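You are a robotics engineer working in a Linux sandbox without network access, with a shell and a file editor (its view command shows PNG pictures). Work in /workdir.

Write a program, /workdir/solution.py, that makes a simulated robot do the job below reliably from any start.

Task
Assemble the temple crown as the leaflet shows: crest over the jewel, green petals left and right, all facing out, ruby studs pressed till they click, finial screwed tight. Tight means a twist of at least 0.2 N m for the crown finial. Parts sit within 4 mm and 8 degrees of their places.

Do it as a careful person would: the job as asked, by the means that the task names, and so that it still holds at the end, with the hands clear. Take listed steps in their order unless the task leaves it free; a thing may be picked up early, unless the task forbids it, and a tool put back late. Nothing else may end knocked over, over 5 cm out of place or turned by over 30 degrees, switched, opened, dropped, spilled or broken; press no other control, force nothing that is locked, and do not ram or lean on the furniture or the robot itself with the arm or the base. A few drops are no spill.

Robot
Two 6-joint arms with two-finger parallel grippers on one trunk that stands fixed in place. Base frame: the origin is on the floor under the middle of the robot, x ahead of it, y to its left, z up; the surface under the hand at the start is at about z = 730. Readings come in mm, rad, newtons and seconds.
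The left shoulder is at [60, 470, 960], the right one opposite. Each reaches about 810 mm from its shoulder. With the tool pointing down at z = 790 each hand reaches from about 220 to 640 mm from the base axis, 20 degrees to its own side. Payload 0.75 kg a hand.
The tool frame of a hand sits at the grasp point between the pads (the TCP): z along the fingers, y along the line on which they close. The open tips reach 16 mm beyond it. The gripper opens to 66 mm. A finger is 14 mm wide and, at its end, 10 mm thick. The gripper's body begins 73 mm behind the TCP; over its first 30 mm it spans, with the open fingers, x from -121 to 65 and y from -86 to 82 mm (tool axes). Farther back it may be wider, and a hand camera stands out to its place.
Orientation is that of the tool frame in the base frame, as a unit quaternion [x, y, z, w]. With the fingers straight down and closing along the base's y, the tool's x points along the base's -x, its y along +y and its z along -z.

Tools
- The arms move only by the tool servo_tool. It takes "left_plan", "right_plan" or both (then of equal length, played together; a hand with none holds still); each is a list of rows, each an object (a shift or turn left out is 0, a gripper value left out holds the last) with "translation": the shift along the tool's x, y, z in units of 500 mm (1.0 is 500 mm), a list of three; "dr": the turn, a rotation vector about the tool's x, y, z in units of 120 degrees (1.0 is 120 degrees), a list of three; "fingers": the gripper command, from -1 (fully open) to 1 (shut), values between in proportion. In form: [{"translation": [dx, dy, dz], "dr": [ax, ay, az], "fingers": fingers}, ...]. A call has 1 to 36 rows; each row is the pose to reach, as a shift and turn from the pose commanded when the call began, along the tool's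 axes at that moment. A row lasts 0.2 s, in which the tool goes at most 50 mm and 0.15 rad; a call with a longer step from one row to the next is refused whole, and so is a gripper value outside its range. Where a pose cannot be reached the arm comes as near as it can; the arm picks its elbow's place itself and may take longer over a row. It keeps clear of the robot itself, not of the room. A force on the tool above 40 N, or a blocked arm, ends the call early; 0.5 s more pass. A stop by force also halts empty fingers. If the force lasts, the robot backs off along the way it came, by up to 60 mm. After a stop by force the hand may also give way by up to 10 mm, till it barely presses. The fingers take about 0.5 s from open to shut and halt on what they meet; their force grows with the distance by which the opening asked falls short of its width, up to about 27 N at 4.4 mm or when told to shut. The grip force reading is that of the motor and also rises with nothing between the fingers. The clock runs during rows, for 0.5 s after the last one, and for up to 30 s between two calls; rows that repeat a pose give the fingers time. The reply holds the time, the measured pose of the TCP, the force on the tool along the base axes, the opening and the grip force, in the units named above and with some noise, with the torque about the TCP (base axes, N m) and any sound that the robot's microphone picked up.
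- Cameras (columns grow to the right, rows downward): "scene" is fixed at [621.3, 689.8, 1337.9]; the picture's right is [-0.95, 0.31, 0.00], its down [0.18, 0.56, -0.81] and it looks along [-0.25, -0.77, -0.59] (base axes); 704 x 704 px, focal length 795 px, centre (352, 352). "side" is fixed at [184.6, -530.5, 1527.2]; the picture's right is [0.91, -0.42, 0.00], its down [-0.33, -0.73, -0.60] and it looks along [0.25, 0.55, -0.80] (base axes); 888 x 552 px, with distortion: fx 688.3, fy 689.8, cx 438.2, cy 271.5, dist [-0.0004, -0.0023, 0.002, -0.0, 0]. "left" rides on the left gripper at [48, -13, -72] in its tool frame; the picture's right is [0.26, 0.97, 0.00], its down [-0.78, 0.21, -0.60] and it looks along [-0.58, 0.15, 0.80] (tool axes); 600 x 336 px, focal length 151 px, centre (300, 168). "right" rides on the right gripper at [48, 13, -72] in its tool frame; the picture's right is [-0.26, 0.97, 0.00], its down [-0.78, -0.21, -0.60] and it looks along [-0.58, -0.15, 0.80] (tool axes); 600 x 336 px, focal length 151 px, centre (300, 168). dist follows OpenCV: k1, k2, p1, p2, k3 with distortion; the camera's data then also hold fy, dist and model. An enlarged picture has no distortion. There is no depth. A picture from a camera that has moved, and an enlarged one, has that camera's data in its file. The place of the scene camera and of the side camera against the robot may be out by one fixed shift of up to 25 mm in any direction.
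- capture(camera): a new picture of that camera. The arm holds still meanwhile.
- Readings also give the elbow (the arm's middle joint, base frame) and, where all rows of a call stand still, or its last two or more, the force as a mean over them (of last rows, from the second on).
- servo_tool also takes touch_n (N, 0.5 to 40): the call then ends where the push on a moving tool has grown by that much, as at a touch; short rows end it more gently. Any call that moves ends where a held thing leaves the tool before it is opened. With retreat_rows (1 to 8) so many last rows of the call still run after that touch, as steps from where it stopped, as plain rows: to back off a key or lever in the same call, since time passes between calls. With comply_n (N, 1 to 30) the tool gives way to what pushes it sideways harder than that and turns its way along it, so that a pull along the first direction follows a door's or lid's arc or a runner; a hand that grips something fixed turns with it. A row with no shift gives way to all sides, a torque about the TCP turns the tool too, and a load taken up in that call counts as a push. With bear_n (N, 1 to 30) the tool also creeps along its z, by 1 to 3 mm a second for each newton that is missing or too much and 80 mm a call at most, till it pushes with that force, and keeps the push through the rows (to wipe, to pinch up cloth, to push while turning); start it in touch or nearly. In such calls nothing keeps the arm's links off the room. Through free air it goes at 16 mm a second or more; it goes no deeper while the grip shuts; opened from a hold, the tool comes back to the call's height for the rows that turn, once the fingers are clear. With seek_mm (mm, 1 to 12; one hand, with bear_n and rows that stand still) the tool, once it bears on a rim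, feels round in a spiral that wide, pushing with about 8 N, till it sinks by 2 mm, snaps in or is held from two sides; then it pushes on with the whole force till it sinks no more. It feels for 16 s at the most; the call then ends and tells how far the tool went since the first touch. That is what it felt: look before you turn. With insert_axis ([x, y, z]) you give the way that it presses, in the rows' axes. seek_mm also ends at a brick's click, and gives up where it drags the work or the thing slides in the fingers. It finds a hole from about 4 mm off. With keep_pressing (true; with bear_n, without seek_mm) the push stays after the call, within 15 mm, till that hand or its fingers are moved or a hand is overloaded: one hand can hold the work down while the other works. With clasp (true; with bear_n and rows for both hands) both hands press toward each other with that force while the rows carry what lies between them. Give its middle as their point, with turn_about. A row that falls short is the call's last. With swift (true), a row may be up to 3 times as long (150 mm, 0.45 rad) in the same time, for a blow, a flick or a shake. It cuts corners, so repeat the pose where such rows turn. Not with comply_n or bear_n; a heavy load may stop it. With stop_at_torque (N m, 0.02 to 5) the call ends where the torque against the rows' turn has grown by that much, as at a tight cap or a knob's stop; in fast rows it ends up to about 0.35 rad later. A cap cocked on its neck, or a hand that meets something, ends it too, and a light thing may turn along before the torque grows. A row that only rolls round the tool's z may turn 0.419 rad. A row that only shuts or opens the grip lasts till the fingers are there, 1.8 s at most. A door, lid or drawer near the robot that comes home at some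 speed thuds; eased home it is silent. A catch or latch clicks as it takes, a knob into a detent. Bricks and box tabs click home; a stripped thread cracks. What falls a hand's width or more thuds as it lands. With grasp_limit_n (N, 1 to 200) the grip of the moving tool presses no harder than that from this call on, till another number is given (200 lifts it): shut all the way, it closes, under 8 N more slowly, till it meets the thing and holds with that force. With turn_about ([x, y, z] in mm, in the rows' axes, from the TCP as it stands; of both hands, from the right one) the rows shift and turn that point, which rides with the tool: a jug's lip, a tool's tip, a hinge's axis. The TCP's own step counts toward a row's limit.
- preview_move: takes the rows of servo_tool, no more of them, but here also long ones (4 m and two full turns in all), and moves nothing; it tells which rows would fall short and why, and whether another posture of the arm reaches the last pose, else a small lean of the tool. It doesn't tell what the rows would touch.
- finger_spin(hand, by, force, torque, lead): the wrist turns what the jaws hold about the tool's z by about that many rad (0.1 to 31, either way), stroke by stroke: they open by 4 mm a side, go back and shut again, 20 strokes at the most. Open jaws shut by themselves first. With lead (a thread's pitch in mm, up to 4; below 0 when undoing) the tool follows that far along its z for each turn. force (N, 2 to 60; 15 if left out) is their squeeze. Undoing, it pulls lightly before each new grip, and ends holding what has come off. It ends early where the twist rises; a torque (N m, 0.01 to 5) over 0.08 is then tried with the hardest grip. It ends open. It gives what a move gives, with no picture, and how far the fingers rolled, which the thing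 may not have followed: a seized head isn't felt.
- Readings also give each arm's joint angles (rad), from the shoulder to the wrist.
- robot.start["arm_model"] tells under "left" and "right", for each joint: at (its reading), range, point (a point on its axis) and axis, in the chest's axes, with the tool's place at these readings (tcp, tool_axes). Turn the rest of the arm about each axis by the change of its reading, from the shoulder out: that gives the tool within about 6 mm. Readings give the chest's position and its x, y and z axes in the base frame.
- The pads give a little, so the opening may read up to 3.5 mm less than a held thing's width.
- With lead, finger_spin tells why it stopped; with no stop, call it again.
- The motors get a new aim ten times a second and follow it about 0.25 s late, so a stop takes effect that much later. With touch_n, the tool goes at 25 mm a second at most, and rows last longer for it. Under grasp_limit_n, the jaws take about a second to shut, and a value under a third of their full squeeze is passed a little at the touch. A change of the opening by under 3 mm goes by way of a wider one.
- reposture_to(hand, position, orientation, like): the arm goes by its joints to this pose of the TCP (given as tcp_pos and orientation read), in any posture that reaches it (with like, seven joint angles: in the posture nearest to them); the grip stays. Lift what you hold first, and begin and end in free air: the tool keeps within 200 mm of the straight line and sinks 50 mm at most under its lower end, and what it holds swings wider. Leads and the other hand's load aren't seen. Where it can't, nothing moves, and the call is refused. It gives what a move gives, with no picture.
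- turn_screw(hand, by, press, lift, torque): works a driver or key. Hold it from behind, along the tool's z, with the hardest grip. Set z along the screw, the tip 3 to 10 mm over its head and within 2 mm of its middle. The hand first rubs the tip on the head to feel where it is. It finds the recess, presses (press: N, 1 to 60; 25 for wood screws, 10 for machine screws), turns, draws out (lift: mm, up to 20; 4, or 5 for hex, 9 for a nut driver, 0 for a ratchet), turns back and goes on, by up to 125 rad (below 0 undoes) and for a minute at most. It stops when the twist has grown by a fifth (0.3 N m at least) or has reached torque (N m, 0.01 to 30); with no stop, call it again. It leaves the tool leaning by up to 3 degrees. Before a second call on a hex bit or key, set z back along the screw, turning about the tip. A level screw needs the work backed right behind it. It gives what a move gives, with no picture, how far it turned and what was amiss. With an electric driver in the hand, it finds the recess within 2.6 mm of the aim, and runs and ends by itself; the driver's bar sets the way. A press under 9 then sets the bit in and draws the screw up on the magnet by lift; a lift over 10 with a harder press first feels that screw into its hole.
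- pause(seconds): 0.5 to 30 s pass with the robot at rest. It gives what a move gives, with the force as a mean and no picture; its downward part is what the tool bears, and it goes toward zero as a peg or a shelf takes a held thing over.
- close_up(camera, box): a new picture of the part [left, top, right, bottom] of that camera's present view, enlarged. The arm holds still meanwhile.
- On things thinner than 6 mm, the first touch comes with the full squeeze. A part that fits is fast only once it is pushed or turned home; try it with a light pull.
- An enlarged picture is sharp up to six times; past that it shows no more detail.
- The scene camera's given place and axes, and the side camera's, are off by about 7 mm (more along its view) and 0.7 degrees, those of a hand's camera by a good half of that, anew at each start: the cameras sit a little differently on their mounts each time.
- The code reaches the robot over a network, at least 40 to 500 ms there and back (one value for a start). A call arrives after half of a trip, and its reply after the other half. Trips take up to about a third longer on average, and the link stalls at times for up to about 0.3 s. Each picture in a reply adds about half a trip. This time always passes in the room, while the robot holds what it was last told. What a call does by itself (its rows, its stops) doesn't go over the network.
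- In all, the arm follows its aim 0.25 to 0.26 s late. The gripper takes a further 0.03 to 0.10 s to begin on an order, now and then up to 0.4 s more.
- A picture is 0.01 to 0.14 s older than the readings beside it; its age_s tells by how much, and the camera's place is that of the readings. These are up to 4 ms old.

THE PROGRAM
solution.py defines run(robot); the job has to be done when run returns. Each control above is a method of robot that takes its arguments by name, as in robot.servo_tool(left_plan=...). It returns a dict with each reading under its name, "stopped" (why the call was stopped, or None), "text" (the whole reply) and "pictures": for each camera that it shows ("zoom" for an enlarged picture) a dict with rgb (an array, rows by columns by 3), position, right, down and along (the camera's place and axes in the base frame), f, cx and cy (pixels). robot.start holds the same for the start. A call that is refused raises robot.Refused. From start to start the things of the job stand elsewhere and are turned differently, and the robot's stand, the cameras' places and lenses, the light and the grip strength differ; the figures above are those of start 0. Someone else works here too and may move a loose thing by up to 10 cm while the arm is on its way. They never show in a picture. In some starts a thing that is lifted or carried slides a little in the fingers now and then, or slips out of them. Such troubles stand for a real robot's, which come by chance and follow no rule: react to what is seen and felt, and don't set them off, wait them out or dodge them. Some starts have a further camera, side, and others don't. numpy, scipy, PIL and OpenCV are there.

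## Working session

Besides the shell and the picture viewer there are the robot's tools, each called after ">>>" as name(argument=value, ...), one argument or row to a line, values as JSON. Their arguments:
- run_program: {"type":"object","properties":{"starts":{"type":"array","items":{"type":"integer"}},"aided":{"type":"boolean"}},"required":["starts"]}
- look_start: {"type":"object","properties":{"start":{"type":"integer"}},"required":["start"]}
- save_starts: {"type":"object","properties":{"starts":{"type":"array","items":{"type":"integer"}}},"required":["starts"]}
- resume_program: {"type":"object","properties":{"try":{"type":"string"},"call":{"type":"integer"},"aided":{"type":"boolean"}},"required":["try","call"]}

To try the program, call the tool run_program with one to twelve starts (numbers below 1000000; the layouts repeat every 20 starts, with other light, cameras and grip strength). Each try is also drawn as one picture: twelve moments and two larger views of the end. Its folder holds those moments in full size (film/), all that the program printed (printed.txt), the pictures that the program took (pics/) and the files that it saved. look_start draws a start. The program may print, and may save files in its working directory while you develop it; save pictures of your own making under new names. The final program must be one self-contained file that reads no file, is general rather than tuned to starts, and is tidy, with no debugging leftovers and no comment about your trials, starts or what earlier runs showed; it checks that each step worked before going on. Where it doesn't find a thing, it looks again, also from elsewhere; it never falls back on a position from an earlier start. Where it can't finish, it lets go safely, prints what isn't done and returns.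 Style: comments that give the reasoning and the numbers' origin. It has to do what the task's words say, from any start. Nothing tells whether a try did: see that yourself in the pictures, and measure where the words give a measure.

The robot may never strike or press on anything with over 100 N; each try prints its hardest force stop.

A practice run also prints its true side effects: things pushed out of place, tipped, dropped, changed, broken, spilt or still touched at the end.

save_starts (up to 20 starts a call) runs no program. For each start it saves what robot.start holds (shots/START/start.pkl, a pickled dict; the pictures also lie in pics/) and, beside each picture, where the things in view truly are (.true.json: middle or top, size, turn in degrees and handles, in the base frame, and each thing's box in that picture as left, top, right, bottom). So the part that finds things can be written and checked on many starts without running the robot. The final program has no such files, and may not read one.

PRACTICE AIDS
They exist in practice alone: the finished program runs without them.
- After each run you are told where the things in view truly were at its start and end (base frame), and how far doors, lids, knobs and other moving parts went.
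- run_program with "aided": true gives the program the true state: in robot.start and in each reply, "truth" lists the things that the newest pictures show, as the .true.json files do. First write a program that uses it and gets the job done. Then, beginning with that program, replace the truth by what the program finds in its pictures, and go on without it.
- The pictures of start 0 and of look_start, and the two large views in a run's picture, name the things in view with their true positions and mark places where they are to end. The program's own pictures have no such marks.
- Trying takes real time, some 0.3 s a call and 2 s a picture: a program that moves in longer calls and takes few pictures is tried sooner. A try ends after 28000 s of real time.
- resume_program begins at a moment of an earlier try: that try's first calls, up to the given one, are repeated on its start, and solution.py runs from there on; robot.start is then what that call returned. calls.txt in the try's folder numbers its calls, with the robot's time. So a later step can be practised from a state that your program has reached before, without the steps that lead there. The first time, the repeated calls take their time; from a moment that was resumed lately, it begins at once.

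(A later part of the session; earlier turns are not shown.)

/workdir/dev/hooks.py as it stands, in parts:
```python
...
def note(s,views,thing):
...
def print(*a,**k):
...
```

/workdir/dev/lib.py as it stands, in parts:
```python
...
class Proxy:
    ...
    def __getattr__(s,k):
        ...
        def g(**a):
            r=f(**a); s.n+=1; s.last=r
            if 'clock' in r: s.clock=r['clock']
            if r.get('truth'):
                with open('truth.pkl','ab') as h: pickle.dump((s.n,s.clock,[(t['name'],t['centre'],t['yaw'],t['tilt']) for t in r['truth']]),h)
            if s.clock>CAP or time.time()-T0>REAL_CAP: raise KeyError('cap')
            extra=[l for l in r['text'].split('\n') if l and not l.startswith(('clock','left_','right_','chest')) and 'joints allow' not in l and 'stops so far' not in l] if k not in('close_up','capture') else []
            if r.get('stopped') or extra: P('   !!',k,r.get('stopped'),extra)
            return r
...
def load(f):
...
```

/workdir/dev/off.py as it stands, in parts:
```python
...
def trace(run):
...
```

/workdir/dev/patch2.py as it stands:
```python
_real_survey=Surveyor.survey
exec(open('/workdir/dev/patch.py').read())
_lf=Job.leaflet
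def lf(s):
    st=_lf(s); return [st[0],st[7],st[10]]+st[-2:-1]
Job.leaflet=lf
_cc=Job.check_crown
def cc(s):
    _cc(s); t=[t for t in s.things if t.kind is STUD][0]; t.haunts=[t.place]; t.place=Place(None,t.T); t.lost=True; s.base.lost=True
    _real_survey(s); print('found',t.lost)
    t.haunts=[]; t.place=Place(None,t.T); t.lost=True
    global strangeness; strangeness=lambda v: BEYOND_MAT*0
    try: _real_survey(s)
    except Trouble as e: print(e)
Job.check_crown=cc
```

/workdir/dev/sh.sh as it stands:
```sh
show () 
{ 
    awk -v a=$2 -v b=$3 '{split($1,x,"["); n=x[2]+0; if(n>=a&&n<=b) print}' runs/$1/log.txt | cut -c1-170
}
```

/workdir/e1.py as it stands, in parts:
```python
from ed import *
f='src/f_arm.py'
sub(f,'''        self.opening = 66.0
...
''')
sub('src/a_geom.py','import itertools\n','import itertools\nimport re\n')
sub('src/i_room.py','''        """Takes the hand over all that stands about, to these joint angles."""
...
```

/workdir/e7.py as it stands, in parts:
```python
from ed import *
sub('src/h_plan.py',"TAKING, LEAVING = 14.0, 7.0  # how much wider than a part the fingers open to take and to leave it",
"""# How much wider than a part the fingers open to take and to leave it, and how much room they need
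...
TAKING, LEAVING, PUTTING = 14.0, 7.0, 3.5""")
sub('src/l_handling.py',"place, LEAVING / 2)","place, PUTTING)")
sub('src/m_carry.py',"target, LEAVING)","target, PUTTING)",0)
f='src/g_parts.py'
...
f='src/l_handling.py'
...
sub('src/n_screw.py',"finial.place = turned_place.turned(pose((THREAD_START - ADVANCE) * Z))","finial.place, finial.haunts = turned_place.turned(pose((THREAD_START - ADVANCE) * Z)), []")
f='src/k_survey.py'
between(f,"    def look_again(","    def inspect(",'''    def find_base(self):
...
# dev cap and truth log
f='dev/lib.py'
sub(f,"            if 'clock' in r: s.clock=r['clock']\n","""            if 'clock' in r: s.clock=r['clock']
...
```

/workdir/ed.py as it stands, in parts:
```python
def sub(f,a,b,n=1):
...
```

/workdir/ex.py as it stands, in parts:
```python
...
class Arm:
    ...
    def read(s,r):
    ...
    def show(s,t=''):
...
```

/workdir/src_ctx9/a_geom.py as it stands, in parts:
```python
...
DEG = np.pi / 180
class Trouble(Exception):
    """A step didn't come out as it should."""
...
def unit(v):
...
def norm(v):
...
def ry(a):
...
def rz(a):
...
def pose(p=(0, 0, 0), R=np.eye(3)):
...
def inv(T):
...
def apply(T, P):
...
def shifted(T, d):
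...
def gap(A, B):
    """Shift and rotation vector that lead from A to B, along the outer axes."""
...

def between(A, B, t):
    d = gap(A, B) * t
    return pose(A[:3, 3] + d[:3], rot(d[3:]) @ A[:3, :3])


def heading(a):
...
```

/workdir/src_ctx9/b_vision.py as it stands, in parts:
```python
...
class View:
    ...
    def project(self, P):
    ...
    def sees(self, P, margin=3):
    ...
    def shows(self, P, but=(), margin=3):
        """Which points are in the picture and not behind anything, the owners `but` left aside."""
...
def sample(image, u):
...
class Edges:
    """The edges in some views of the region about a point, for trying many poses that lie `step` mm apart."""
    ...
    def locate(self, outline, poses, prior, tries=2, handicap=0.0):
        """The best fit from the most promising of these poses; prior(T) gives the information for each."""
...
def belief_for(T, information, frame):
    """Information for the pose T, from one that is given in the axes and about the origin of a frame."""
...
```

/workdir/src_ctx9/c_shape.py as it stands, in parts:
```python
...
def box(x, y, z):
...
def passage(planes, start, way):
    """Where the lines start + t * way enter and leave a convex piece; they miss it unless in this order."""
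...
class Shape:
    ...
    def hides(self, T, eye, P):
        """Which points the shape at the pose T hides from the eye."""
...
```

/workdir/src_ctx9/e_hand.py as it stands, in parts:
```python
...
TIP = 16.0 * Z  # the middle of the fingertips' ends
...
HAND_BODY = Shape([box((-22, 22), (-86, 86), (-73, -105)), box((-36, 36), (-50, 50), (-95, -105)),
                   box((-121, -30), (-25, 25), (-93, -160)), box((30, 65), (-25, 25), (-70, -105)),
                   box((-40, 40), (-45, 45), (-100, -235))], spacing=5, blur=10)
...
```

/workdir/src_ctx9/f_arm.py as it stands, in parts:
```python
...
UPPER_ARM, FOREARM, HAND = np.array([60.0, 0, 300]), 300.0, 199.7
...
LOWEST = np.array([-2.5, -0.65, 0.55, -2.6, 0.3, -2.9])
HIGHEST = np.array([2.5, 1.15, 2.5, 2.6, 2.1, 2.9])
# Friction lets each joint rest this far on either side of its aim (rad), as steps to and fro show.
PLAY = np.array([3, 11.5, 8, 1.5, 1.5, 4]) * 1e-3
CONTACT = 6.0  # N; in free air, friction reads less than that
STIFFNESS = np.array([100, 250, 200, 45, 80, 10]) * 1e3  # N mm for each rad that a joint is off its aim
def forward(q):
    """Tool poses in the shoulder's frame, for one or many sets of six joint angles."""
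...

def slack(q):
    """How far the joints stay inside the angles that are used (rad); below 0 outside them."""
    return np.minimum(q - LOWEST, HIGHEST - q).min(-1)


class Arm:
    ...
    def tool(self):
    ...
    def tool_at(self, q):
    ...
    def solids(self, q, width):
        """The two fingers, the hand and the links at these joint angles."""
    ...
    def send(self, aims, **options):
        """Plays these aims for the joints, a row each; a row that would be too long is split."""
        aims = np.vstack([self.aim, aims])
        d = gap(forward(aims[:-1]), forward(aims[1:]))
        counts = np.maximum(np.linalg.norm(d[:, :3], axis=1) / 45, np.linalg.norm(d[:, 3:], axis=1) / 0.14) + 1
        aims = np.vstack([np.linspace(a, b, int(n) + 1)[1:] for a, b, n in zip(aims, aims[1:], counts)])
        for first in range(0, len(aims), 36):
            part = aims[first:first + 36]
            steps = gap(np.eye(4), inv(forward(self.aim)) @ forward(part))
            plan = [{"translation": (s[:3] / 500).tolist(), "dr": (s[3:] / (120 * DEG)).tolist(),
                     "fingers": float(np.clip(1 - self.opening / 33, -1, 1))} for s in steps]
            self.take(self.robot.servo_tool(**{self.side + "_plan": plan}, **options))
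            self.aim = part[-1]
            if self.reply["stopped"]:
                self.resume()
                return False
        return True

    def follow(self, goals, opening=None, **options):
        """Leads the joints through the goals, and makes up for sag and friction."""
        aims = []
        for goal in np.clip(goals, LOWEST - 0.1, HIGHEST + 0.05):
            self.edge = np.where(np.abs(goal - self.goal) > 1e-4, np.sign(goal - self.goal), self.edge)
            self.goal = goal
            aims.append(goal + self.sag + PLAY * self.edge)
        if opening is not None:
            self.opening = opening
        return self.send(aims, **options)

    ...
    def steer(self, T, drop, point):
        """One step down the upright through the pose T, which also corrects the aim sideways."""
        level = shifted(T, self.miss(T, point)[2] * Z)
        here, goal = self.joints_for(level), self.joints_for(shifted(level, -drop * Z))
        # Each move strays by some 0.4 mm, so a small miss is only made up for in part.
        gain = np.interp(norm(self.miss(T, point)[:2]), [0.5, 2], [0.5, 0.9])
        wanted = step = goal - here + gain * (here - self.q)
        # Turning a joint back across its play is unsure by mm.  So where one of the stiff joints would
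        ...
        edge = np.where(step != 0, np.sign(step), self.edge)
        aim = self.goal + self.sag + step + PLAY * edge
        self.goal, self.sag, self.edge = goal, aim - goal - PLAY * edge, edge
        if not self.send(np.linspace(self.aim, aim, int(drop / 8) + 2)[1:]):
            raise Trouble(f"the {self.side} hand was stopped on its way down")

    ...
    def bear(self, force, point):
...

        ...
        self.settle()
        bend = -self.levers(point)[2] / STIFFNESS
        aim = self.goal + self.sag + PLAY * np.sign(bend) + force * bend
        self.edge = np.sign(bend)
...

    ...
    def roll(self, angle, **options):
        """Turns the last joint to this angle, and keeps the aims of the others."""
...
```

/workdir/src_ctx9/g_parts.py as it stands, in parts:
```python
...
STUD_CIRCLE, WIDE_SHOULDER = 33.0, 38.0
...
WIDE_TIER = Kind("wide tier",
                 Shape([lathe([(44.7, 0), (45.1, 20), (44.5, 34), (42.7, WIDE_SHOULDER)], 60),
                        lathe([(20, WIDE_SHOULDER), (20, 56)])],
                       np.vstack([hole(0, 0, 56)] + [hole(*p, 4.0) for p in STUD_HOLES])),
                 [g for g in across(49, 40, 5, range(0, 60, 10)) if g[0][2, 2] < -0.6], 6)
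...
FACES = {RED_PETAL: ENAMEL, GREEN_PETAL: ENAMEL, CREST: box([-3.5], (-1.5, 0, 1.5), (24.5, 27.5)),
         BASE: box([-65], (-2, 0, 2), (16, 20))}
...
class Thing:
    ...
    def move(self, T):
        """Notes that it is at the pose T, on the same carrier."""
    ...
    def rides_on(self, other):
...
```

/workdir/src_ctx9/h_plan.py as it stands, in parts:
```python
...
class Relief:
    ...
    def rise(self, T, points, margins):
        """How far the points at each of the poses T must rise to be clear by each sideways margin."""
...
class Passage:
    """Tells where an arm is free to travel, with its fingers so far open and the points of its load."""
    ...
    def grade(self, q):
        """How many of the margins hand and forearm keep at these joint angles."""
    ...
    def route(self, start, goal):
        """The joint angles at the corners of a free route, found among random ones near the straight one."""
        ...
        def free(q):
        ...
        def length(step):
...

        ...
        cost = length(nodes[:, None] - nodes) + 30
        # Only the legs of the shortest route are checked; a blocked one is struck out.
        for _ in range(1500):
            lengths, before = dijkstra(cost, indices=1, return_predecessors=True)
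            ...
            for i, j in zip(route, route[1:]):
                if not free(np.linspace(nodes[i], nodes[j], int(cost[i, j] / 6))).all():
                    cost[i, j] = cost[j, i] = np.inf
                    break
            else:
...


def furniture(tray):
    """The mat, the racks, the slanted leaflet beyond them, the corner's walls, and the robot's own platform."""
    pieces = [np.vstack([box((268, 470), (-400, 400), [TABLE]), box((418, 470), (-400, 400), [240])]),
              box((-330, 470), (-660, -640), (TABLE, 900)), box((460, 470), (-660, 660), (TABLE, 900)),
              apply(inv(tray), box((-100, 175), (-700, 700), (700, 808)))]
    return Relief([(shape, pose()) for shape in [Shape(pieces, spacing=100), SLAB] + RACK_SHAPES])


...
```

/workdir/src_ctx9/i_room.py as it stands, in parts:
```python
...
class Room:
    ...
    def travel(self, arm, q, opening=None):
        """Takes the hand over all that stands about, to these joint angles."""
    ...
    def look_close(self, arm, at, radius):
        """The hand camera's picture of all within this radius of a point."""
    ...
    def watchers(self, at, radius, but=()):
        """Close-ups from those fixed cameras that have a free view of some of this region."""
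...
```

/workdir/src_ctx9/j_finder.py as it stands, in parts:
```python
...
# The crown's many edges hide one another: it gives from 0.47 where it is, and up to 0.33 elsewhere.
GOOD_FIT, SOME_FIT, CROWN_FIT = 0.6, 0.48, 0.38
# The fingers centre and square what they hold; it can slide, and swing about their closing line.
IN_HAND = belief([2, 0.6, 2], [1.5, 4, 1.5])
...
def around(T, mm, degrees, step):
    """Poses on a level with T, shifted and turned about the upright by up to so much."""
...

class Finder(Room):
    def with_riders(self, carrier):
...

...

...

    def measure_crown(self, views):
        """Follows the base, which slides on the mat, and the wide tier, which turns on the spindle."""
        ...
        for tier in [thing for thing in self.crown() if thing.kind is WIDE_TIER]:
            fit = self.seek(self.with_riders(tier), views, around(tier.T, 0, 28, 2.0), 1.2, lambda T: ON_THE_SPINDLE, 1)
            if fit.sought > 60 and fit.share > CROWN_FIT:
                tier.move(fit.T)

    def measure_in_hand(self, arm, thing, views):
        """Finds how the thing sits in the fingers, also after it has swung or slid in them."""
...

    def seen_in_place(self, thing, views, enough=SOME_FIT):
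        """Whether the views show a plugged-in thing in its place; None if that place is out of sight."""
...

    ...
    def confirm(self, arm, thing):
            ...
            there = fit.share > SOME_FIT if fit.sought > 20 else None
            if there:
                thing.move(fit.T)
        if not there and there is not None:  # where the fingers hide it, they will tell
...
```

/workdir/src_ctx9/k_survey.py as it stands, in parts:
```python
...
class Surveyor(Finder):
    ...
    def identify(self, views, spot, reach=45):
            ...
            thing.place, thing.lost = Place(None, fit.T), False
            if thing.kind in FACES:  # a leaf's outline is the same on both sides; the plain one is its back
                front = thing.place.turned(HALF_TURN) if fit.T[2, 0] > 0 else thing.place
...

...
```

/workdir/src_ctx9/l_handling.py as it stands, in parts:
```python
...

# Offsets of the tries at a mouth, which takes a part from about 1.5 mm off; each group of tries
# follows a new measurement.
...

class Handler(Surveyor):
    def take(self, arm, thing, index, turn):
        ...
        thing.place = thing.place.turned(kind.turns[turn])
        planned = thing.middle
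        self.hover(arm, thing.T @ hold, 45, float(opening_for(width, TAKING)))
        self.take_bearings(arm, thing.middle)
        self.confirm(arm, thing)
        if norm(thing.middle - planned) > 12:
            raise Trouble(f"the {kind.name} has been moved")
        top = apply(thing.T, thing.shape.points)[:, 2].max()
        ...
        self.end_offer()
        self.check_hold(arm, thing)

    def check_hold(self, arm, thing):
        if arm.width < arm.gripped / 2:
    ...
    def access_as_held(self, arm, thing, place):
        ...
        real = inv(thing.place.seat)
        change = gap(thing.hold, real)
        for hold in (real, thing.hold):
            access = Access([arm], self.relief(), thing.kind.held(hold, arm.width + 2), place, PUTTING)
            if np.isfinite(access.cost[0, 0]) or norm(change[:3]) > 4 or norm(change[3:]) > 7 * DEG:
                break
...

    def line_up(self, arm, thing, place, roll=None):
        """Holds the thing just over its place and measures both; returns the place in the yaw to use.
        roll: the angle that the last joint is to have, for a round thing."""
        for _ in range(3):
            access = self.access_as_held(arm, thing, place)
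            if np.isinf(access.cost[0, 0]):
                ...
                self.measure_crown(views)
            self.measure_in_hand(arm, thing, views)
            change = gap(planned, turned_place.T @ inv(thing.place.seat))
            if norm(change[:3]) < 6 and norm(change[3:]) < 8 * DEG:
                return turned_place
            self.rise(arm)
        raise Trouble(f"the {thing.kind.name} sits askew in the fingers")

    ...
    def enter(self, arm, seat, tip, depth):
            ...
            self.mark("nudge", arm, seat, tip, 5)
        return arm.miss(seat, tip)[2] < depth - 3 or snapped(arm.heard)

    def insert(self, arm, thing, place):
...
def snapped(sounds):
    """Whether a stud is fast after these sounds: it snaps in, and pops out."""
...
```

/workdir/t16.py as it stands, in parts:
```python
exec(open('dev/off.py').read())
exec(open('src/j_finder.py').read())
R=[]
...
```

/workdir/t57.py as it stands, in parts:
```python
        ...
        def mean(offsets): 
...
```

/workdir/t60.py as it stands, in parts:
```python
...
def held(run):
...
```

```bash
cd /workdir; python3 summ.py 021_start{22,23,24,26,27,29,31,32,33,36,37} | grep -- " - \| N " | sed -e 's/\[[^]]*\] -> \[[^]]*\]//' -e "s/!\['heard: snap'\]/SNAP/" | grep -v finial | cut -c1-120 | awk '{$1="";$2="";print}' | sort | cut -c1-100; cat t60a.txt t60b.txt | awk '{split($10,a,"/"); if (a[2]<0.7) print}' | cut -c1-130
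```

```text
  beaded ring L 0.0 lean 15 - N - p - p
  beaded ring L 0.3 lean 23 - N + p
  beaded ring L 0.7 lean -23 + - p
  crest R 2.2 lean -23 - N + p
  crest R 2.2 lean -23 - N + p
  green petal R 0.6 lean -30 - N + p
  green petal R 0.6 lean -30 - N + p
  halo R 0.0 lean 15 + - p + p + p
  red petal L 1.8 lean 30 - N + p
  red petal L 2.9 lean 23 - N + p
  red petal R 1.2 lean 30 - N + p
  red petal R 1.4 lean 30 + - p + p
  red petal R 2.2 lean 23 - N + p
  red petal R 2.3 lean 23 + - p + p
  red petal R 2.4 lean 23 - N + p
  red petal R 7.7 lean -30 + - p + p
  round tier L -0.0 lean -15 - N + p
  round tier L -0.3 lean 7 + - p
  round tier L 0.0 lean 15 + - p
  ruby stud L -0.1 lean 7 - N + - SNAP p
  ruby stud L 0.3 lean 15 + SNAP - p
  ruby stud L 1.9 lean 30 lowfit(ruby) lowfit(ruby) lowfit(ruby) [480 812] PRINT Trouble with the ru
  ruby stud L 2.7 lean 45 - N - N + p [738 1181] PRINT Trouble with the ruby stud: the ruby stud has
  ruby stud L 2.8 lean 45 [639 1021] PRINT Trouble with the ruby stud: something is in the way of th
  ruby stud L 5.7 lean 38 [740 1186] PRINT Trouble with the ruby stud: the ruby stud sits askew in t
  ruby stud L 7.5 lean -52 SNAP + - p
  ruby stud R 1.8 lean 30 lowfit(ruby) - SNAP N + p
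  ruby stud R 3.9 lean 7 + SNAP - p
  small tier L -0.2 lean 7 + - p
  small tier L 1.7 lean 30 - N + p
  wide tier L 0.3 lean 30 + - p + p
  wide tier L 0.5 lean 30 + - p + p
  wide tier L 0.6 lean 30 + - p + p
22 98 crest 2 v tilt model 0 true 0 280/0.88 z-1 a1 e0.5 | 280/0.88 z-1 a1 e0.5 | 280/0.88 z-1 a1 e0.5
22 137 red 3 v tilt model 0 true 1 324/0.88 z-2 a1 e0.7 | 325/0.88 z-2 a1 e0.7 | 325/0.88 z-2 a1 e0.7
22 174 red 2 v tilt model 0 true 0 242/0.83 z-1 a1 e0.7 | 242/0.83 z-1 a1 e0.7 | 243/0.84 z0 a0 e1.6
22 212 red 2 v tilt model 0 true 0 248/0.84 z-0 a1 e0.8 | 248/0.84 z-0 a1 e0.8 | 250/0.84 z-0 a1 e0.8
22 253 red 3 v tilt model 0 true 1 382/0.88 z0 a1 e0.9 | 382/0.88 z0 a1 e0.9 | 382/0.88 z0 a1 e0.9
22 294 red 3 v tilt model 0 true 0 349/0.89 z0 a1 e1.1 | 349/0.89 z0 a1 e1.1 | 349/0.89 z0 a1 e1.1
22 328 green 2 v tilt model 1 true 1 243/0.80 z-3 a1 e0.5 | 246/0.81 z-4 a1 e0.6 | 250/0.82 z-6 a1 e2.4
22 368 green 3 v tilt model 1 true 1 184/0.81 z0 a1 e0.6 | 184/0.81 z0 a1 e0.6 | 184/0.81 z0 a1 e0.6
22 406 wide 2 v tilt model 0 true 1 551/0.80 z-0 a1 e0.8 | 551/0.80 z-0 a1 e0.8 | 551/0.80 z-0 a1 e0.8
22 454 ruby 2 v tilt model 1 true 1 59/0.76 z0 a1 e1.0 | 58/0.74 z0 a1 e1.0 | 66/0.81 z-0 a3 e1.2
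22 492 ruby 3 v tilt model 0 true 1 148/0.64 z-0 a1 e0.4 | 148/0.65 z-0 a1 e0.4 | 153/0.66 z-0 a1 e0.4
22 531 ruby 3 v tilt model 0 true None 168/0.78 z1 a8 e0.0 | 168/0.78 z1 a8 e0.0 | 170/0.79 z1 a8 e0.0
22 541 ruby 3 v tilt model 1 true None 168/0.76 z-0 a3 e0.0 | 168/0.76 z-0 a3 e0.0 | 172/0.78 z-0 a3 e0.0
22 621 ruby 3 v tilt model 0 true None 173/0.76 z0 a7 e0.0 | 173/0.76 z0 a7 e0.0 | 173/0.76 z0 a7 e0.0
22 662 ruby 2 v tilt model 1 true 2 88/0.74 z1 a6 e1.5 | 91/0.76 z1 a6 e1.5 | 24/0.40 z10 a44 e15.3
22 698 ruby 2 v tilt model 1 true 17 57/0.55 z0 a1 e3.1 | 68/0.42 z-10 a0 e10.6 | 64/0.48 z-7 a27 e9.4
22 847 ruby 1 v tilt model 0 true 2 70/0.85 z3 a2 e2.6 | 69/0.84 z2 a2 e1.8 | 67/0.82 z-0 a2 e0.2
22 886 round 2 v tilt model 0 true 4 266/0.87 z2 a3 e1.1 | 272/0.90 z2 a3 e1.1 | 269/0.88 z2 a3 e1.1
22 936 beaded 2 v tilt model 1 true 1 224/0.95 z-0 a1 e0.7 | 224/0.95 z-0 a1 e0.7 | 225/0.96 z-0 a1 e0.7
22 995 small 3 v tilt model 0 true 2 247/0.83 z-1 a2 e0.7 | 250/0.84 z-1 a2 e0.7 | 261/0.84 z-1 a2 e0.7
22 1036 finial 1 v tilt model 1 true None 116/0.55 z-1 a1 e0.0 | 118/0.57 z-2 a1 e0.0 | 142/0.68 z-5 a3 e0.0
22 1043 finial 1 v tilt model 0 true None 138/0.66 z0 a0 e0.0 | 138/0.66 z0 a0 e0.0 | 141/0.67 z0 a0 e0.0
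22 1090 finial 1 v tilt model 0 true None 166/0.69 z1 a1 e0.0 | 162/0.67 z1 a1 e0.0 | 158/0.67 z1 a1 e0.0
23 151 crest 2 v tilt model 0 true 0 300/0.86 z-1 a1 e0.4 | 300/0.86 z-1 a1 e0.4 | 300/0.86 z-1 a1 e0.4
23 189 red 2 v tilt model 1 true 1 244/0.93 z0 a1 e0.9 | 244/0.93 z0 a1 e0.9 | 245/0.94 z0 a1 e0.8
23 229 red 2 v tilt model 0 true 1 214/0.94 z-0 a0 e0.3 | 214/0.94 z-0 a0 e0.3 | 214/0.94 z-0 a0 e0.3
23 272 red 2 v tilt model 0 true 0 111/0.82 z1 a1 e1.4 | 117/0.84 z2 a1 e2.7 | 116/0.83 z2 a1 e2.8
23 311 red 2 v tilt model 0 true 0 270/0.94 z-1 a0 e1.5 | 270/0.94 z-1 a0 e1.5 | 270/0.94 z-1 a0 e1.5
23 348 red 2 v tilt model 0 true 0 232/0.96 z-1 a1 e1.1 | 232/0.96 z-1 a1 e1.1 | 232/0.96 z-1 a1 e1.1
23 382 green 2 v tilt model 0 true 1 234/0.83 z-0 a1 e0.6 | 234/0.83 z-0 a1 e0.6 | 234/0.83 z-0 a1 e0.6
23 422 green 2 v tilt model 0 true 0 169/0.80 z-0 a1 e1.1 | 169/0.80 z-0 a1 e1.1 | 169/0.80 z-0 a1 e1.1
38 116 crest 1 v tilt model 1 true 1 101/0.86 z-1 a1 e1.3 | 102/0.88 z-2 a2 e2.0 | 89/0.84 z-6 a3 e6.5
38 158 red 2 v tilt model 1 true 1 104/0.85 z-1 a3 e1.2 | 104/0.85 z-1 a3 e1.2 | 105/0.85 z-1 a3 e1.7
38 193 red 1 v tilt model 1 true 1 60/0.91 z-1 a1 e1.0 | 60/0.91 z-1 a1 e1.0 | 68/0.85 z-2 a18 e2.1
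38 227 red 1 v tilt model 0 true 0 50/0.79 z-1 a3 e1.4 | 50/0.79 z-1 a3 e1.4 | 70/0.95 z6 a22 e5.5
38 234 red 1 v tilt model 0 true 21 62/0.79 z-1 a5 e2.9 | 62/0.79 z-1 a5 e2.9 | 62/0.75 z-11 a17 e13.2
38 257 red 1 v tilt model 0 true 19 58/0.73 z-0 a1 e1.6 | 58/0.73 z-0 a1 e1.6 | 55/0.72 z-4 a2 e4.6
37 101 crest 2 v tilt model 1 true 1 314/0.93 z-0 a1 e0.3 | 314/0.93 z-0 a1 e0.3 | 314/0.93 z-0 a1 e0.3
37 135 red 3 v tilt model 0 true 0 331/0.86 z0 a1 e0.5 | 332/0.86 z0 a1 e0.5 | 335/0.86 z2 a2 e2.1
37 171 red 2 v tilt model 0 true 0 218/0.93 z-1 a1 e1.9 | 218/0.93 z-1 a1 e1.9 | 217/0.92 z-1 a1 e1.9
37 214 red 3 v tilt model 0 true 0 317/0.84 z1 a1 e0.5 | 319/0.84 z1 a1 e0.5 | 318/0.84 z1 a1 e0.5
37 252 red 2 v tilt model 0 true 0 250/0.87 z-0 a0 e0.1 | 250/0.86 z-0 a0 e0.1 | 251/0.87 z-0 a0 e0.1
37 289 red 2 v tilt model 0 true 1 252/0.85 z1 a1 e0.6 | 252/0.85 z1 a1 e0.6 | 252/0.85 z1 a1 e0.6
37 324 green 3 v tilt model 0 true 1 337/0.87 z0 a1 e0.3 | 339/0.88 z0 a1 e0.3 | 337/0.87 z0 a1 e0.3
37 360 green 2 v tilt model 0 true 0 170/0.87 z0 a0 e0.6 | 171/0.88 z0 a0 e0.6 | 171/0.88 z0 a0 e0.6
37 398 wide 2 v tilt model 1 true 0 586/0.80 z-1 a0 e0.2 | 586/0.80 z-1 a0 e0.2 | 586/0.80 z-1 a0 e0.2
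37 441 ruby 1 v tilt model 0 true 0 71/0.85 z0 a3 e0.5 | 71/0.85 z0 a3 e0.5 | 72/0.88 z1 a3 e1.0
37 478 ruby 2 v tilt model 0 true 0 144/0.75 z1 a2 e0.9 | 144/0.75 z1 a2 e0.9 | 148/0.77 z1 a1 e0.8
37 521 ruby 2 v tilt model 1 true None 102/0.69 z1 a2 e0.0 | 115/0.76 z2 a8 e0.0 | 95/0.44 z-3 a38 e0.0
37 559 ruby 2 v tilt model 2 true None 125/0.76 z1 a4 e0.0 | 125/0.76 z1 a4 e0.0 | 127/0.77 z1 a4 e0.0
37 598 ruby 2 v tilt model 1 true 0 74/0.78 z1 a4 e1.3 | 74/0.78 z1 a4 e1.3 | 80/0.50 z-7 a34 e7.7
37 636 ruby 1 v tilt model 0 true 13 57/0.57 z0 a4 e3.8 | 55/0.69 z-0 a11 e0.5 | 54/0.44 z-2 a26 e4.2
37 646 ruby 1 v tilt model 1 true 20 39/0.41 z-0 a5 e2.1 | 38/0.40 z-0 a5 e2.2 | 59/0.75 z0 a26 e1.3
37 655 ruby 2 v tilt model 0 true 6 71/0.90 z-0 a3 e1.4 | 69/0.87 z-0 a3 e1.5 | 46/0.45 z-10 a39 e10.3
37 686 ruby 1 v tilt model 0 true 0 59/0.82 z1 a4 e0.9 | 59/0.82 z1 a4 e0.8 | 60/0.44 z1 a42 e8.0
37 764 round 2 v tilt model 1 true 1 191/0.68 z-0 a2 e2.4 | 220/0.79 z2 a2 e2.4 | 226/0.83 z2 a1 e0.8
37 821 beaded 2 v tilt model 1 true 2 188/0.86 z-1 a1 e0.8 | 187/0.86 z-0 a2 e1.2 | 188/0.86 z-1 a1 e0.9
37 862 small 2 v tilt model 0 true 4 152/0.86 z-2 a4 e0.8 | 153/0.86 z-2 a4 e0.8 | 152/0.86 z-2 a4 e0.8
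37 912 finial 2 v tilt model 0 true None 182/0.57 z1 a1 e0.0 | 182/0.57 z1 a1 e0.0 | 186/0.58 z1 a2 e0.0
37 951 finial 2 v tilt model 0 true None 189/0.62 z0 a1 e0.0 | 190/0.62 z0 a1 e0.0 | 191/0.62 z0 a1 e0.0
37 1733 halo 2 v tilt model 1 true 1 405/0.63 z-2 a1 e2.2 | 407/0.63 z-3 a1 e3.6 | 395/0.62 z-1 a1 e2.1
36 136 crest 2 v tilt model 0 true 0 302/0.94 z-1 a0 e1.2 | 302/0.94 z-1 a0 e1.2 | 301/0.94 z-1 a0 e1.2
36 173 red 3 v tilt model 1 true 1 273/0.90 z-1 a0 e0.6 | 274/0.91 z-1 a0 e0.6 | 275/0.91 z-1 a0 e0.7
36 217 red 3 v tilt model 0 true 0 336/0.89 z-0 a1 e0.4 | 336/0.89 z-0 a1 e0.4 | 331/0.89 z-0 a1 e0.4
36 260 red 3 v tilt model 0 true 0 261/0.88 z0 a0 e0.3 | 261/0.88 z0 a0 e0.3 | 261/0.88 z0 a0 e0.3
36 297 red 3 v tilt model 0 true 0 250/0.86 z0 a0 e0.6 | 250/0.86 z0 a0 e0.6 | 250/0.86 z0 a0 e0.6
36 337 red 3 v tilt model 0 true 0 334/0.90 z-1 a1 e1.1 | 334/0.90 z-1 a1 e1.1 | 334/0.90 z-1 a1 e1.1
36 375 green 3 v tilt model 0 true 1 316/0.84 z-3 a1 e0.6 | 316/0.84 z-3 a1 e0.6 | 314/0.84 z-3 a1 e0.6
```

```bash
cd /workdir; cat > t62.py <<'E'
exec(open('/workdir/dev/off.py').read())
import glob
def world(e,q):
    sh=np.array([60,470 if e['side']=='left' else -470,960.]); return pose(sh)@forward(q)
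tr=trace('021_start22')
for e in tr:
    if e['n'] in (1044,1046,1047,1088,1091,1092,1093):
        T=world(e,e['aims'][-1]); Pp=apply(T,HAND_BODY.points); k=Pp[:,0].argmin(); print(e['n'],e['side'],T[:3,3],'z',T[:3,2]*100,'x',T[:3,0]*100,'nearest',Pp[k],HAND_BODY.points[k],'q',np.round(e['aims'][-1],2))
# nearest approaches without complaint
best=[]
for run in glob.glob('runs/021_start*'):
    for e in trace(run.split('/')[-1]):
        T=world(e,e['aims'][-1]); Pp=apply(T,HAND_BODY.points[::4]); s=(np.abs(Pp[:,1])<250)&(Pp[:,2]<1000)
        if s.any(): best.append((round(Pp[s,0].min()),run[-2:],e['n']//20*20,e['side'][0],tuple(Pp[s][Pp[s,0].argmin()].round()[1:])))
seen=set()
for b in sorted(best):
    if b[1:3] not in seen and len(seen)<14: seen.add(b[1:3]); print(b)
E
python3 t62.py; grep -n "arm_model" -r ex.py | head -2; python3 -c "
import pickle; s=pickle.load(open('shots/0/start.pkl','rb')); print(s['arm_model']['right']['point'][:2]); print(s['text'][-600:])"
```

```text
1044 left [ 291.3 -118.9  771.4] z [ 43.2 -28.  -85.7] x [-73.9  43.4 -51.5] nearest [136.9 -74.1 953.1] [  40.  -45. -235.] q [-1.3  1.   1.   0.5  0.8 -1.1]
1046 left [ 288.4 -118.8  765.2] z [ 43.2 -27.8 -85.8] x [-73.5  44.3 -51.3] nearest [134.  -74.2 946.9] [  40.  -45. -235.] q [-1.3  1.   1.   0.5  0.8 -1.1]
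1047 left [ 290.3 -113.9  754.7] z [ 42.6 -26.2 -86.6] x [-74.5  44.1 -50. ] nearest [137.3 -73.2 938.5] [  40.  -45. -235.] q [-1.3  1.   1.1  0.5  0.8 -1.1]
1088 right [ 290.8 -126.3  785.1] z [ 24.7  -9.5 -96.4] x [ 90.3 -33.9  26.5] nearest [133.2 -93.4 907.4] [-121.   25. -160.] q [ 1.1  0.5  1.9 -0.4  0.8 -1.4]
1091 right [ 289.1 -125.   769.3] z [ 24.1  -8.9 -96.6] x [ 90.3 -34.4  25.7] nearest [132.4 -92.6 892.8] [-121.   25. -160.] q [ 1.1  0.5  1.9 -0.4  0.7 -1.4]
1092 right [ 289.3 -125.2  764.7] z [ 24.2  -8.9 -96.6] x [ 90.3 -34.3  25.8] nearest [132.4 -92.8 888. ] [-121.   25. -160.] q [ 1.1  0.6  1.9 -0.4  0.7 -1.4]
1093 right [ 289.3 -125.2  760.4] z [ 24.2  -8.9 -96.6] x [ 90.3 -34.3  25.8] nearest [132.4 -92.8 883.7] [-121.   25. -160.] q [ 1.1  0.6  1.9 -0.4  0.7 -1.4]
(53, '38', 40, 'r', (np.float64(-195.0), np.float64(995.0)))
(81, '36', 840, 'l', (np.float64(-54.0), np.float64(924.0)))
(89, '22', 960, 'l', (np.float64(30.0), np.float64(917.0)))
(89, '22', 980, 'l', (np.float64(30.0), np.float64(917.0)))
(89, '38', 20, 'r', (np.float64(-209.0), np.float64(999.0)))
(94, '22', 1140, 'r', (np.float64(-149.0), np.float64(588.0)))
(97, '36', 1320, 'l', (np.float64(9.0), np.float64(994.0)))
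(100, '22', 1120, 'r', (np.float64(-139.0), np.float64(629.0)))
(101, '31', 1280, 'l', (np.float64(-29.0), np.float64(981.0)))
(112, '24', 40, 'r', (np.float64(-194.0), np.float64(994.0)))
(122, '27', 20, 'r', (np.float64(-179.0), np.float64(996.0)))
(123, '22', 1100, 'r', (np.float64(-105.0), np.float64(773.0)))
(125, '29', 1220, 'l', (np.float64(77.0), np.float64(992.0)))
(126, '22', 20, 'r', (np.float64(-160.0), np.float64(994.0)))
[[60.0, -470.0, -48.0], [60.0, -470.0, 0.0]]
, -0.2]
left_moment: [0.01, 0.0, -0.01]
left_gripper_width: 66.0
left_finger_force: 0.1
left_joint angles: [0.789, 0.449, 0.0, 1.253, 0.0, 1.464, 0.785]
left_elbow: [189.5, 339.0, 1204.8]
right_tcp_pos: [300.0, -187.9, 1075.6]
right_orientation: [-0.003, 1.0, -0.008, -0.005]
right_wrist_force: [0.2, 0.5, 0.4]
right_moment: [-0.01, 0.01, 0.04]
right_gripper_width: 65.8
right_finger_force: 0.0
right_joint angles: [0.867, 0.052, 0.0, 1.457, -0.002, 1.653, 0.862]
right_elbow: [109.8, -415.3, 1256.7]
chest position: [-0.1, -0.0, 960.0]
chest axes: [[1.0, 0.0, 0.0], [0.0, 1.0, 0.0], [0.0, 0.0, 1.0]]
```

View /workdir/start0/pics/000_scene.png

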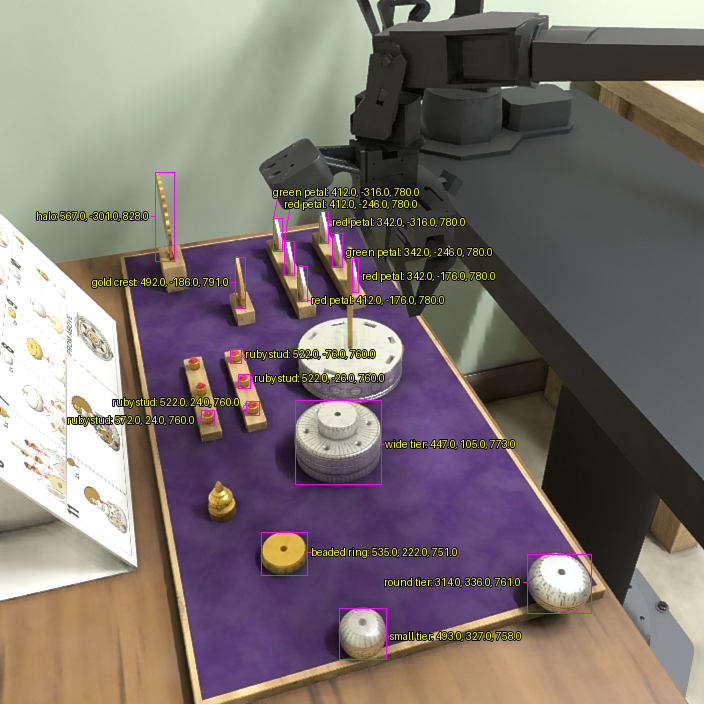

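```bash
cd /workdir; pkill -f t60.py; cat > t63.py <<'E'
exec(open('/workdir/dev/off.py').read())
import glob
run='021_start36'
cks=sorted(int(f.split('_')[-1][:-4]) for f in glob.glob(f'/workdir/runs/{run}/ck_*.pkl'))
job=load(f'/workdir/runs/{run}/ck_{cks[-1]}.pkl'); A=job.arms[0]
e=[e for e in trace(run) if e['side']=='left'][-1]; A.goal=A.q=e['goal']; print(e['n'],np.round(e['goal'],2),A.tool[:3,3],np.round(job.rests[A],2))
p=job.passage(A,66); line=np.linspace(A.goal,job.rests[A],30); print(p.grade(line)); print(A.tool_at(line)[::3,:3,3])
t=time.time()
try: print(p.route(A.goal,job.rests[A]))
except Trouble as x: print(x)
print(time.time()-t)
for t in job.things: 
    if t.lost or not t.rides_on(job.base): print(t.kind.name,t.lost,t.T[:3,3])
E
python3 t63.py; source dev/sh.sh; show 021_start36 1318 1330 | tail -8
```

```text
1326 [-1.4  0.4  1.6  0.7  0.9 -2.6] [-127.2  -37.4  168. ] [1.3 0.1 1.4 0.  1.4 0. ]
[4 4 2 2 3 4 4 4 4 4 4 4 4 4 4 4 4 4 4 4 4 4 4 4 4 4 4 4 4 4]
[[-127.2  -37.4  168. ]
 [  -4.4   26.1  186. ]
 [  94.7  119.5  204.1]
 [ 163.2  234.3  222.2]
 [ 197.5  360.9  240.5]
 [ 196.5  489.6  259.2]
 [ 162.1  610.7  278.4]
 [  98.2  716.   298. ]
 [  10.8  798.8  318.2]
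 [ -92.6  854.4  338.9]]
there is no free way for the left arm
37.334575176239014
base False [-26.6  19.   -0.5]
[1329 2476]   verdict wide tier 587 0.81
[1329 2476]   verdict round tier 290 0.77
[1329 2476]   verdict beaded ring 351 0.88
[1329 2476]   verdict small tier 283 0.73
[1329 2476]   verdict finial 698 0.66
[1329 2476]   verdict halo 815 0.53
[1329 2476] PRINT The crown is assembled.
[1329 2476] PRINT Trouble in leaving: there is no free way for the left arm.
```

```bash
cd /workdir; cat >> t63.py <<'E'
start,goal=A.goal,job.rests[A]
rng = np.random.default_rng(0)
along = np.clip(rng.uniform(-0.3, 1.3, (400, 1)), 0, 1)
aside = rng.normal(size=(400, 6)) * [0.15, 0.3, 0.3, 0.3, 0.3, 0.2] * rng.uniform(0, 1.3, (400, 1))
nodes = np.clip(start + along * (goal - start) + aside, LOWEST, HIGHEST); nodes=nodes[p.grade(nodes)==4]
print(len(nodes),sum((p.grade(np.linspace(start,n,100))==4).all() for n in nodes),sum((p.grade(np.linspace(goal,n,100))==4).all() for n in nodes))
E
sed -i 's/^try: print(p.route.*/try: pass/' t63.py; python3 t63.py | tail -1
```

```text
357 66 316
```

```bash
cd /workdir; cp -r src src_ctx10a; python3 - <<'E'
from ed import *
# route
sub('src/h_plan.py',"""        # Only the legs of the shortest route are checked; a blocked one is struck out.
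""","""        # Only the legs of the shortest route are checked.  A blocked one is struck out, and its
        # corners are made dearer, since their other legs are likely to be blocked as well.
""")
sub('src/h_plan.py',"""                if not free(np.linspace(nodes[i], nodes[j], int(cost[i, j] / 6))).all():
                    cost[i, j] = cost[j, i] = np.inf
""","""                if not free(np.linspace(nodes[i], nodes[j], int(length(nodes[i] - nodes[j]) / 6) + 5)).all():
                    cost[i, j] = cost[j, i] = np.inf
                    cost[[i, j]] += 20
""")
sub('src/h_plan.py',"box((-100, 175), (-700, 700), (700, 808))","box((-100, 190), (-700, 700), (700, 830))")
sub('src/h_plan.py','''the corner's walls, and the robot's own platform."""''','''the corner's walls, and the robot's own platform
    with the 2 cm that the robot keeps from it."""''')
# play
sub('src/f_arm.py',"""# Friction lets each joint rest this far on either side of its aim (rad), as steps to and fro show.
PLAY = np.array([3, 11.5, 8, 1.5, 1.5, 4]) * 1e-3
""","")
sub('src/f_arm.py',"def slack(q):",'''def play(q):
    """How far friction lets each joint rest on either side of its aim (rad), as steps to and fro show.
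    The shoulder's friction grows with its load, that is with how far out the wrist is."""
    out = (ry(q[1]) @ UPPER_ARM)[0] + FOREARM * np.sin(q[1] + q[2])
    return np.array([3, 0.0275 * max(out, 330), 6, 1.5, 1.5, 4]) * 1e-3


def slack(q):''')
sub('src/f_arm.py',"aims.append(goal + self.sag + PLAY * self.edge)","aims.append(goal + self.sag + play(goal) * self.edge)")
sub('src/f_arm.py',"""        aim = self.goal + self.sag + step + PLAY * edge
        self.goal, self.sag, self.edge = goal, aim - goal - PLAY * edge, edge
        if not self.send(np.linspace(self.aim, aim, int(drop / 8) + 2)[1:]):""","""        self.goal, self.sag, self.edge = goal, self.sag + self.goal + step - goal, edge
        if not self.send(np.linspace(self.aim, goal + self.sag + play(goal) * edge, int(drop / 8) + 2)[1:]):""")
sub('src/f_arm.py',"aim = self.goal + self.sag + PLAY * np.sign(bend)","aim = self.goal + self.sag + play(self.goal) * np.sign(bend)")
sub('src/f_arm.py','''            if self.reply["stopped"]:
''','''            if self.reply["stopped"] or "out of reach" in self.reply["text"]:
''')
sub('src/f_arm.py','''a row that would be too long is split."""''','''a row that would be too long is split.
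        False if the arm was stopped, or fell short."""''')
sub('dev/lib.py',"and 'joints allow' not in l and","and ('joints allow' not in l or 'out of reach' in l) and")
E
grep -n PLAY src/*.py dev/hooks.py dev/mock.py dev/patch2.py; sed -i 's/^try: pass/try: print(p.route(A.goal,job.rests[A]))/' t63.py; python3 t63.py | tail -7; cat dev/mock.py | head -60
```

```text
 [  10.8  798.8  318.2]
 [ -92.6  854.4  338.9]]
[[-1.4  0.2  1.6  0.7  1.  -2.4]
 [ 1.3  0.1  1.4  0.   1.4  0. ]]
4.329021215438843
base False [-26.6  19.   -0.5]
357 66 316
# kinematic stand-in for the robot, to catch Python errors: python3 dev/mock.py START
import pickle,sys,os,json,glob,numpy as np
S=int(sys.argv[1]); os.makedirs(f'/tmp/m_start{S}',exist_ok=True); os.chdir(f'/tmp/m_start{S}')
exec(compile(open('/workdir/solution.py').read(),'/workdir/solution.py','exec'))
class Mock:
    class Refused(Exception): pass
    def __init__(s):
        s.start=pickle.load(open(f'/workdir/shots/{S}/start.pkl','rb')); s.r={k:v for k,v in s.start.items() if k!='pictures'}; s.r['text']=''; s.held={}; s.r['left_wrist_force']=s.r['right_wrist_force']=[0,0,0]
        s.start['truth']=[t for f in glob.glob(f'/workdir/shots/{S}/pics/*.true.json') for t in json.load(open(f))['things']]
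        s.T={h:pose(s.r[h+'_tcp_pos'],Rotation.from_quat(s.r[h+'_orientation']).as_matrix()) for h in('left','right')}
        s.mount={h:inv(s.T[h])@View(s.start['pictures'][h]).told for h in s.T}; s.cmd=dict(s.T)
    def servo_tool(s,left_plan=None,right_plan=None,**o):
        for h,p in(('left',left_plan),('right',right_plan)):
            if not p: continue
            assert len(p)<=36; last=s.cmd[h]
            for row in p:
                T=s.cmd[h]@pose(np.array(row['translation'])*500,rot(np.array(row['dr'])*120*DEG)); g=gap(last,T); last=T
                assert norm(g[:3])<=50 and norm(g[3:])<=0.15,g
            s.cmd[h]=last; s.T[h]=T=last.copy(); s.r['clock']+=0.2*len(p)+0.7
            s.r[h+'_tcp_pos']=T[:3,3].tolist(); s.r[h+'_orientation']=Rotation.from_matrix(T[:3,:3]).as_quat().tolist(); s.r[h+'_gripper_width']=max(33*(1-p[-1]['fingers']),s.held.get(h,3))
        return dict(s.r)
    def finger_spin(s,**k): return dict(s.r)
    def reposture_to(s,**k): return dict(s.r)
    def close_up(s,camera,box):
        p=dict(s.start['pictures'][camera]); H,W=p['rgb'].shape[:2]; k=W/(box[2]-box[0])
        M=np.array([[k,0,-box[0]*k],[0,k,-box[1]*k]]); p['rgb']=cv2.warpAffine(p['rgb'],M,(W,H))
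        p['f']*=k; p['cx']=(p['cx']-box[0])*k; p['cy']=(p['cy']-box[1])*k
        if camera in s.T:
            C=s.T[camera]@s.mount[camera]; p.update(position=C[:3,3],right=C[:3,0],down=C[:3,1],along=C[:3,2])
        return dict(pictures={'zoom':p},text='',stopped=None)
if len(sys.argv)>2: exec(sys.argv[2])
run(Mock())
```

```bash
cd /workdir; python3 - <<'E'
from ed import *
F='src/j_finder.py'
sub(F,"class Finder(Room):",'''def turn_to_holes(T, views):
    """The turn that brings the holes of a wide tier at the pose T onto the dark spots of its shoulder;
    0 unless three of them show clearly."""
    radii = STUD_CIRCLE + np.arange(-2, 2.1, 0.5)
    ring = apply(T, radii[:, None, None] * heading(np.arange(360) * DEG) + WIDE_SHOULDER * Z)
    middle, darkness = ring.mean(0) + Z, []
    for view in views:
        light = np.log(sample(view.rgb, view.project(ring)).mean((0, 2)) + 8)
        light[~view.shows(middle) | WIDE_TIER.shape.hides(T, view.eye, middle)] = np.nan
        # A hole spans 13 degrees, and is darker by 0.15 at least than the shoulder on either side.
        before, within, after = (np.mean([np.roll(light, k) for k in span], 0)
                                 for span in (range(-14, -6), range(-4, 5), range(7, 15)))
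        darkness.append((np.minimum(before, after) - within).reshape(6, 60))
    count = np.isfinite(darkness).sum((0, 1))
    score = np.nansum(darkness, (0, 1)) / (count + 1)
    best = score.argmax()
    return (best - 30) * DEG if score[best] > 0.15 and count[best] >= 3 else 0.0


class Finder(Room):''')
sub(F,'''    def measure_crown(self, views):''','''    def update(self, thing, T, views):
        """Notes a measured pose.  A bare wide tier's outline fits at nearly any yaw, so its holes have the last word."""
        turn = turn_to_holes(T, views) if thing.kind is WIDE_TIER and len(self.with_riders(thing)) == 1 else 0
        thing.move(T @ pose(R=rz(turn)) if abs(turn) > 4 * DEG else T)

    def measure_crown(self, views):''')
sub(F,"around(tier.T, 0, 28, 2.0)","around(tier.T, 0, 8, 2.0)")
sub(F,"                tier.move(fit.T)","                self.update(tier, fit.T, views)")
between(F,"    def measure_in_hand","    def seen_in_place",'''    def measure_in_hand(self, arm, thing, views, suspect=False):
        """Finds how the thing sits in the fingers; False if the views leave that in doubt.

        It may have slid down at any time.  That it has swung about the closing line is only considered
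        where there is reason to: from the hand's camera, which sees a leaf's edge, any swing fits."""
        pads = arm.tool @ pose(TIP - 4 * Z)
        edges = Edges(views, thing.middle, 2.0, [thing])

        def best(T, slides, tries):
            return edges.locate(thing.shape.outline, shifted(T, np.outer(slides, -Z)),
                                lambda T: belief_for(T, IN_HAND, pads), tries)

        def merit(fit):
            return fit.hits * fit.share

        fit, others = best(thing.T, [0], 1), [best(thing.T, np.arange(-4, 13, 1.5), 2)]
        if suspect or fit.share < SURE_FIT:
            swings = pads @ pose(R=ry(np.arange(-48, 49, 8) * DEG)) @ inv(pads) @ thing.T
            others += [best(T, range(-2, 7, 2), 1) for T in swings]
        if max(map(merit, others)) > 1.25 * merit(fit):  # among many poses, one fits a little better by chance
            fit = max(others, key=merit)
        if fit.sought > 20 and fit.share > SOME_FIT:
            self.update(thing, fit.T, views)
        return fit.sought > 20 and fit.share > FAIR_FIT

''')
sub(F,"GOOD_FIT, SOME_FIT, CROWN_FIT = 0.6, 0.48, 0.38","SURE_FIT, GOOD_FIT, FAIR_FIT, SOME_FIT, CROWN_FIT = 0.66, 0.6, 0.56, 0.48, 0.38")
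sub(F,"""            if there:
                thing.move(fit.T)""","""            if there:
                self.update(thing, fit.T, [view])""")
sub('src/k_survey.py',"""            if thing.kind in FACES:  # a leaf's""","""            self.update(thing, fit.T, views)
            if thing.kind in FACES:  # a leaf's""")
F='src/l_handling.py'
between(F,"# Offsets of the tries","class Handler",'''# Offsets of the tries at a mouth, which takes a part from about 1.5 mm off.  A try that fails may
# turn the part in the fingers, so each group of tries follows a new measurement.
PECKS = [np.zeros((1, 3)), np.zeros((1, 3)), 1.7 * heading(np.array([0, 180, 90, 270]) * DEG),
         2.8 * heading(np.array([45, 225, 135, 315]) * DEG)]


''')
sub(F,"        planned = thing.middle\n","        planned = thing.T\n")
sub(F,"        if norm(thing.middle - planned) > 12:\n","        if differ(planned, thing.T, 12, 20):\n")
sub(F,"""        change = gap(thing.hold, real)
""","")
sub(F,"or norm(change[:3]) > 4 or norm(change[3:]) > 7 * DEG:","or differ(thing.hold, real, 4, 7):")
sub(F,"    def line_up(self",'''    def present(self, arm, thing):
        """Shows the thing to a fixed camera from the fingers' side, where a swing can't be mistaken."""
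        self.rise(arm)
        q = arm.goal + self.rng.normal(size=(1500, 6)) * [0.25, 0.2, 0.3, 0.4, 0.4, 1.5]
        T, points = arm.tool_at(q), apply(thing.place.seat, thing.shape.points)
        usable = (slack(q) > 0.1) & (T[:, 2, 2] < -0.6) & (self.passage(arm).grade(q) == len(Passage.ASIDE))

        def shown(q, view):
            P = apply(arm.tool_at(q), points)
            hidden = [shape.hides(S, view.eye, P) for _, shape, S in arm.solids(q, arm.width)]
            return (view.sees(P, 30) & ~np.any(hidden, 0)).mean() - 0.05 * norm(q - arm.goal)

        choices = [(q[i], view) for view in self.cameras.values() for i in
                   np.flatnonzero(usable & (np.abs((unit(view.eye - T[:, :3, 3]) * T[:, :3, 1]).sum(1)) > 0.6))[:40]]
        if choices:
            self.travel(arm, max(choices, key=lambda choice: shown(*choice))[0])
            self.check_hold(arm, thing)
            radius = thing.shape.radius + 30
            views = [self.look_close(arm, thing.middle, radius)] + self.watchers(thing.middle, radius, [thing])
            self.note(views, thing)
            self.measure_in_hand(arm, thing, views, True)

    def line_up(self''')
sub(F,"""        for _ in range(3):
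            access = self.access_as_held""","""        presented = False
        for _ in range(4):
            access = self.access_as_held""")
sub(F,"""            self.measure_in_hand(arm, thing, views)
            change = gap(planned, turned_place.T @ inv(thing.place.seat))
            if norm(change[:3]) < 6 and norm(change[3:]) < 8 * DEG:
                return turned_place
            self.rise(arm)
""","""            if not self.measure_in_hand(arm, thing, views) and not presented:
                self.present(arm, thing)
                presented = True
            elif differ(planned, turned_place.T @ inv(thing.place.seat), 6, 8):
                self.rise(arm)
            else:
                return turned_place
""")
sub(F,"""        return arm.miss(seat, tip)[2] < depth - 3 or snapped(arm.heard)
""","""        # A part that swings over in the fingers lets the hand down, too, but pushes it aside.
        miss = arm.miss(seat, tip)
        return miss[2] < depth - 3 and norm(miss[:2]) < 4 or snapped(arm.heard)
""")
sub(F,"""                self.check_hold(arm, thing)
            self.rise(arm)
        raise Trouble(f"the {thing.kind.name} doesn't go in")""","""                self.check_hold(arm, thing)
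            self.present(arm, thing)
        raise Trouble(f"the {thing.kind.name} doesn't go in")""")
sub('src/a_geom.py',"def between(A, B, t):",'''def differ(A, B, mm, degrees):
    d = gap(A, B)
    return norm(d[:3]) > mm or norm(d[3:]) > degrees * DEG


def between(A, B, t):''')
E
cat > t64.py <<'E'
exec(open('/workdir/t60.py').read().split("if __name__")[0])
class FA: pass
for s in sys.argv[1:]:
    run='021_start'+s
    for job,n,t,views,tool,x in held(run):
        if s=='38' and n>260: break
        A=FA(); A.tool=tool; T0=t.T; c=time.time()
        ok=job.measure_in_hand(A,t,views); g=gap(T0,t.T)
        e=norm(t.middle+job.o-x[1]) if x else -1; tilt=np.arccos(min(t.T[2,2],1))/DEG
        if not ok or e>2.3 or (x and abs(tilt-x[3])>4) or norm(g[:3])>3.5 or norm(g[3:])>7*DEG:
            print(s,n,t.kind.name.split()[0],len(views),'v ok',ok,'tilt %.0f true'%tilt,x and x[3],'e %.1f'%e,g[:3],g[3:]/DEG,'%.1fs'%(time.time()-c),flush=True)
print('end')
E
(python3 t64.py 22 23 24 26 27 29 > t64a.txt 2>&1 &) ; (python3 t64.py 38 37 36 33 32 31 > t64b.txt 2>&1 &) ; sleep 5; cat t64a.txt
```

```text
(no output)
```

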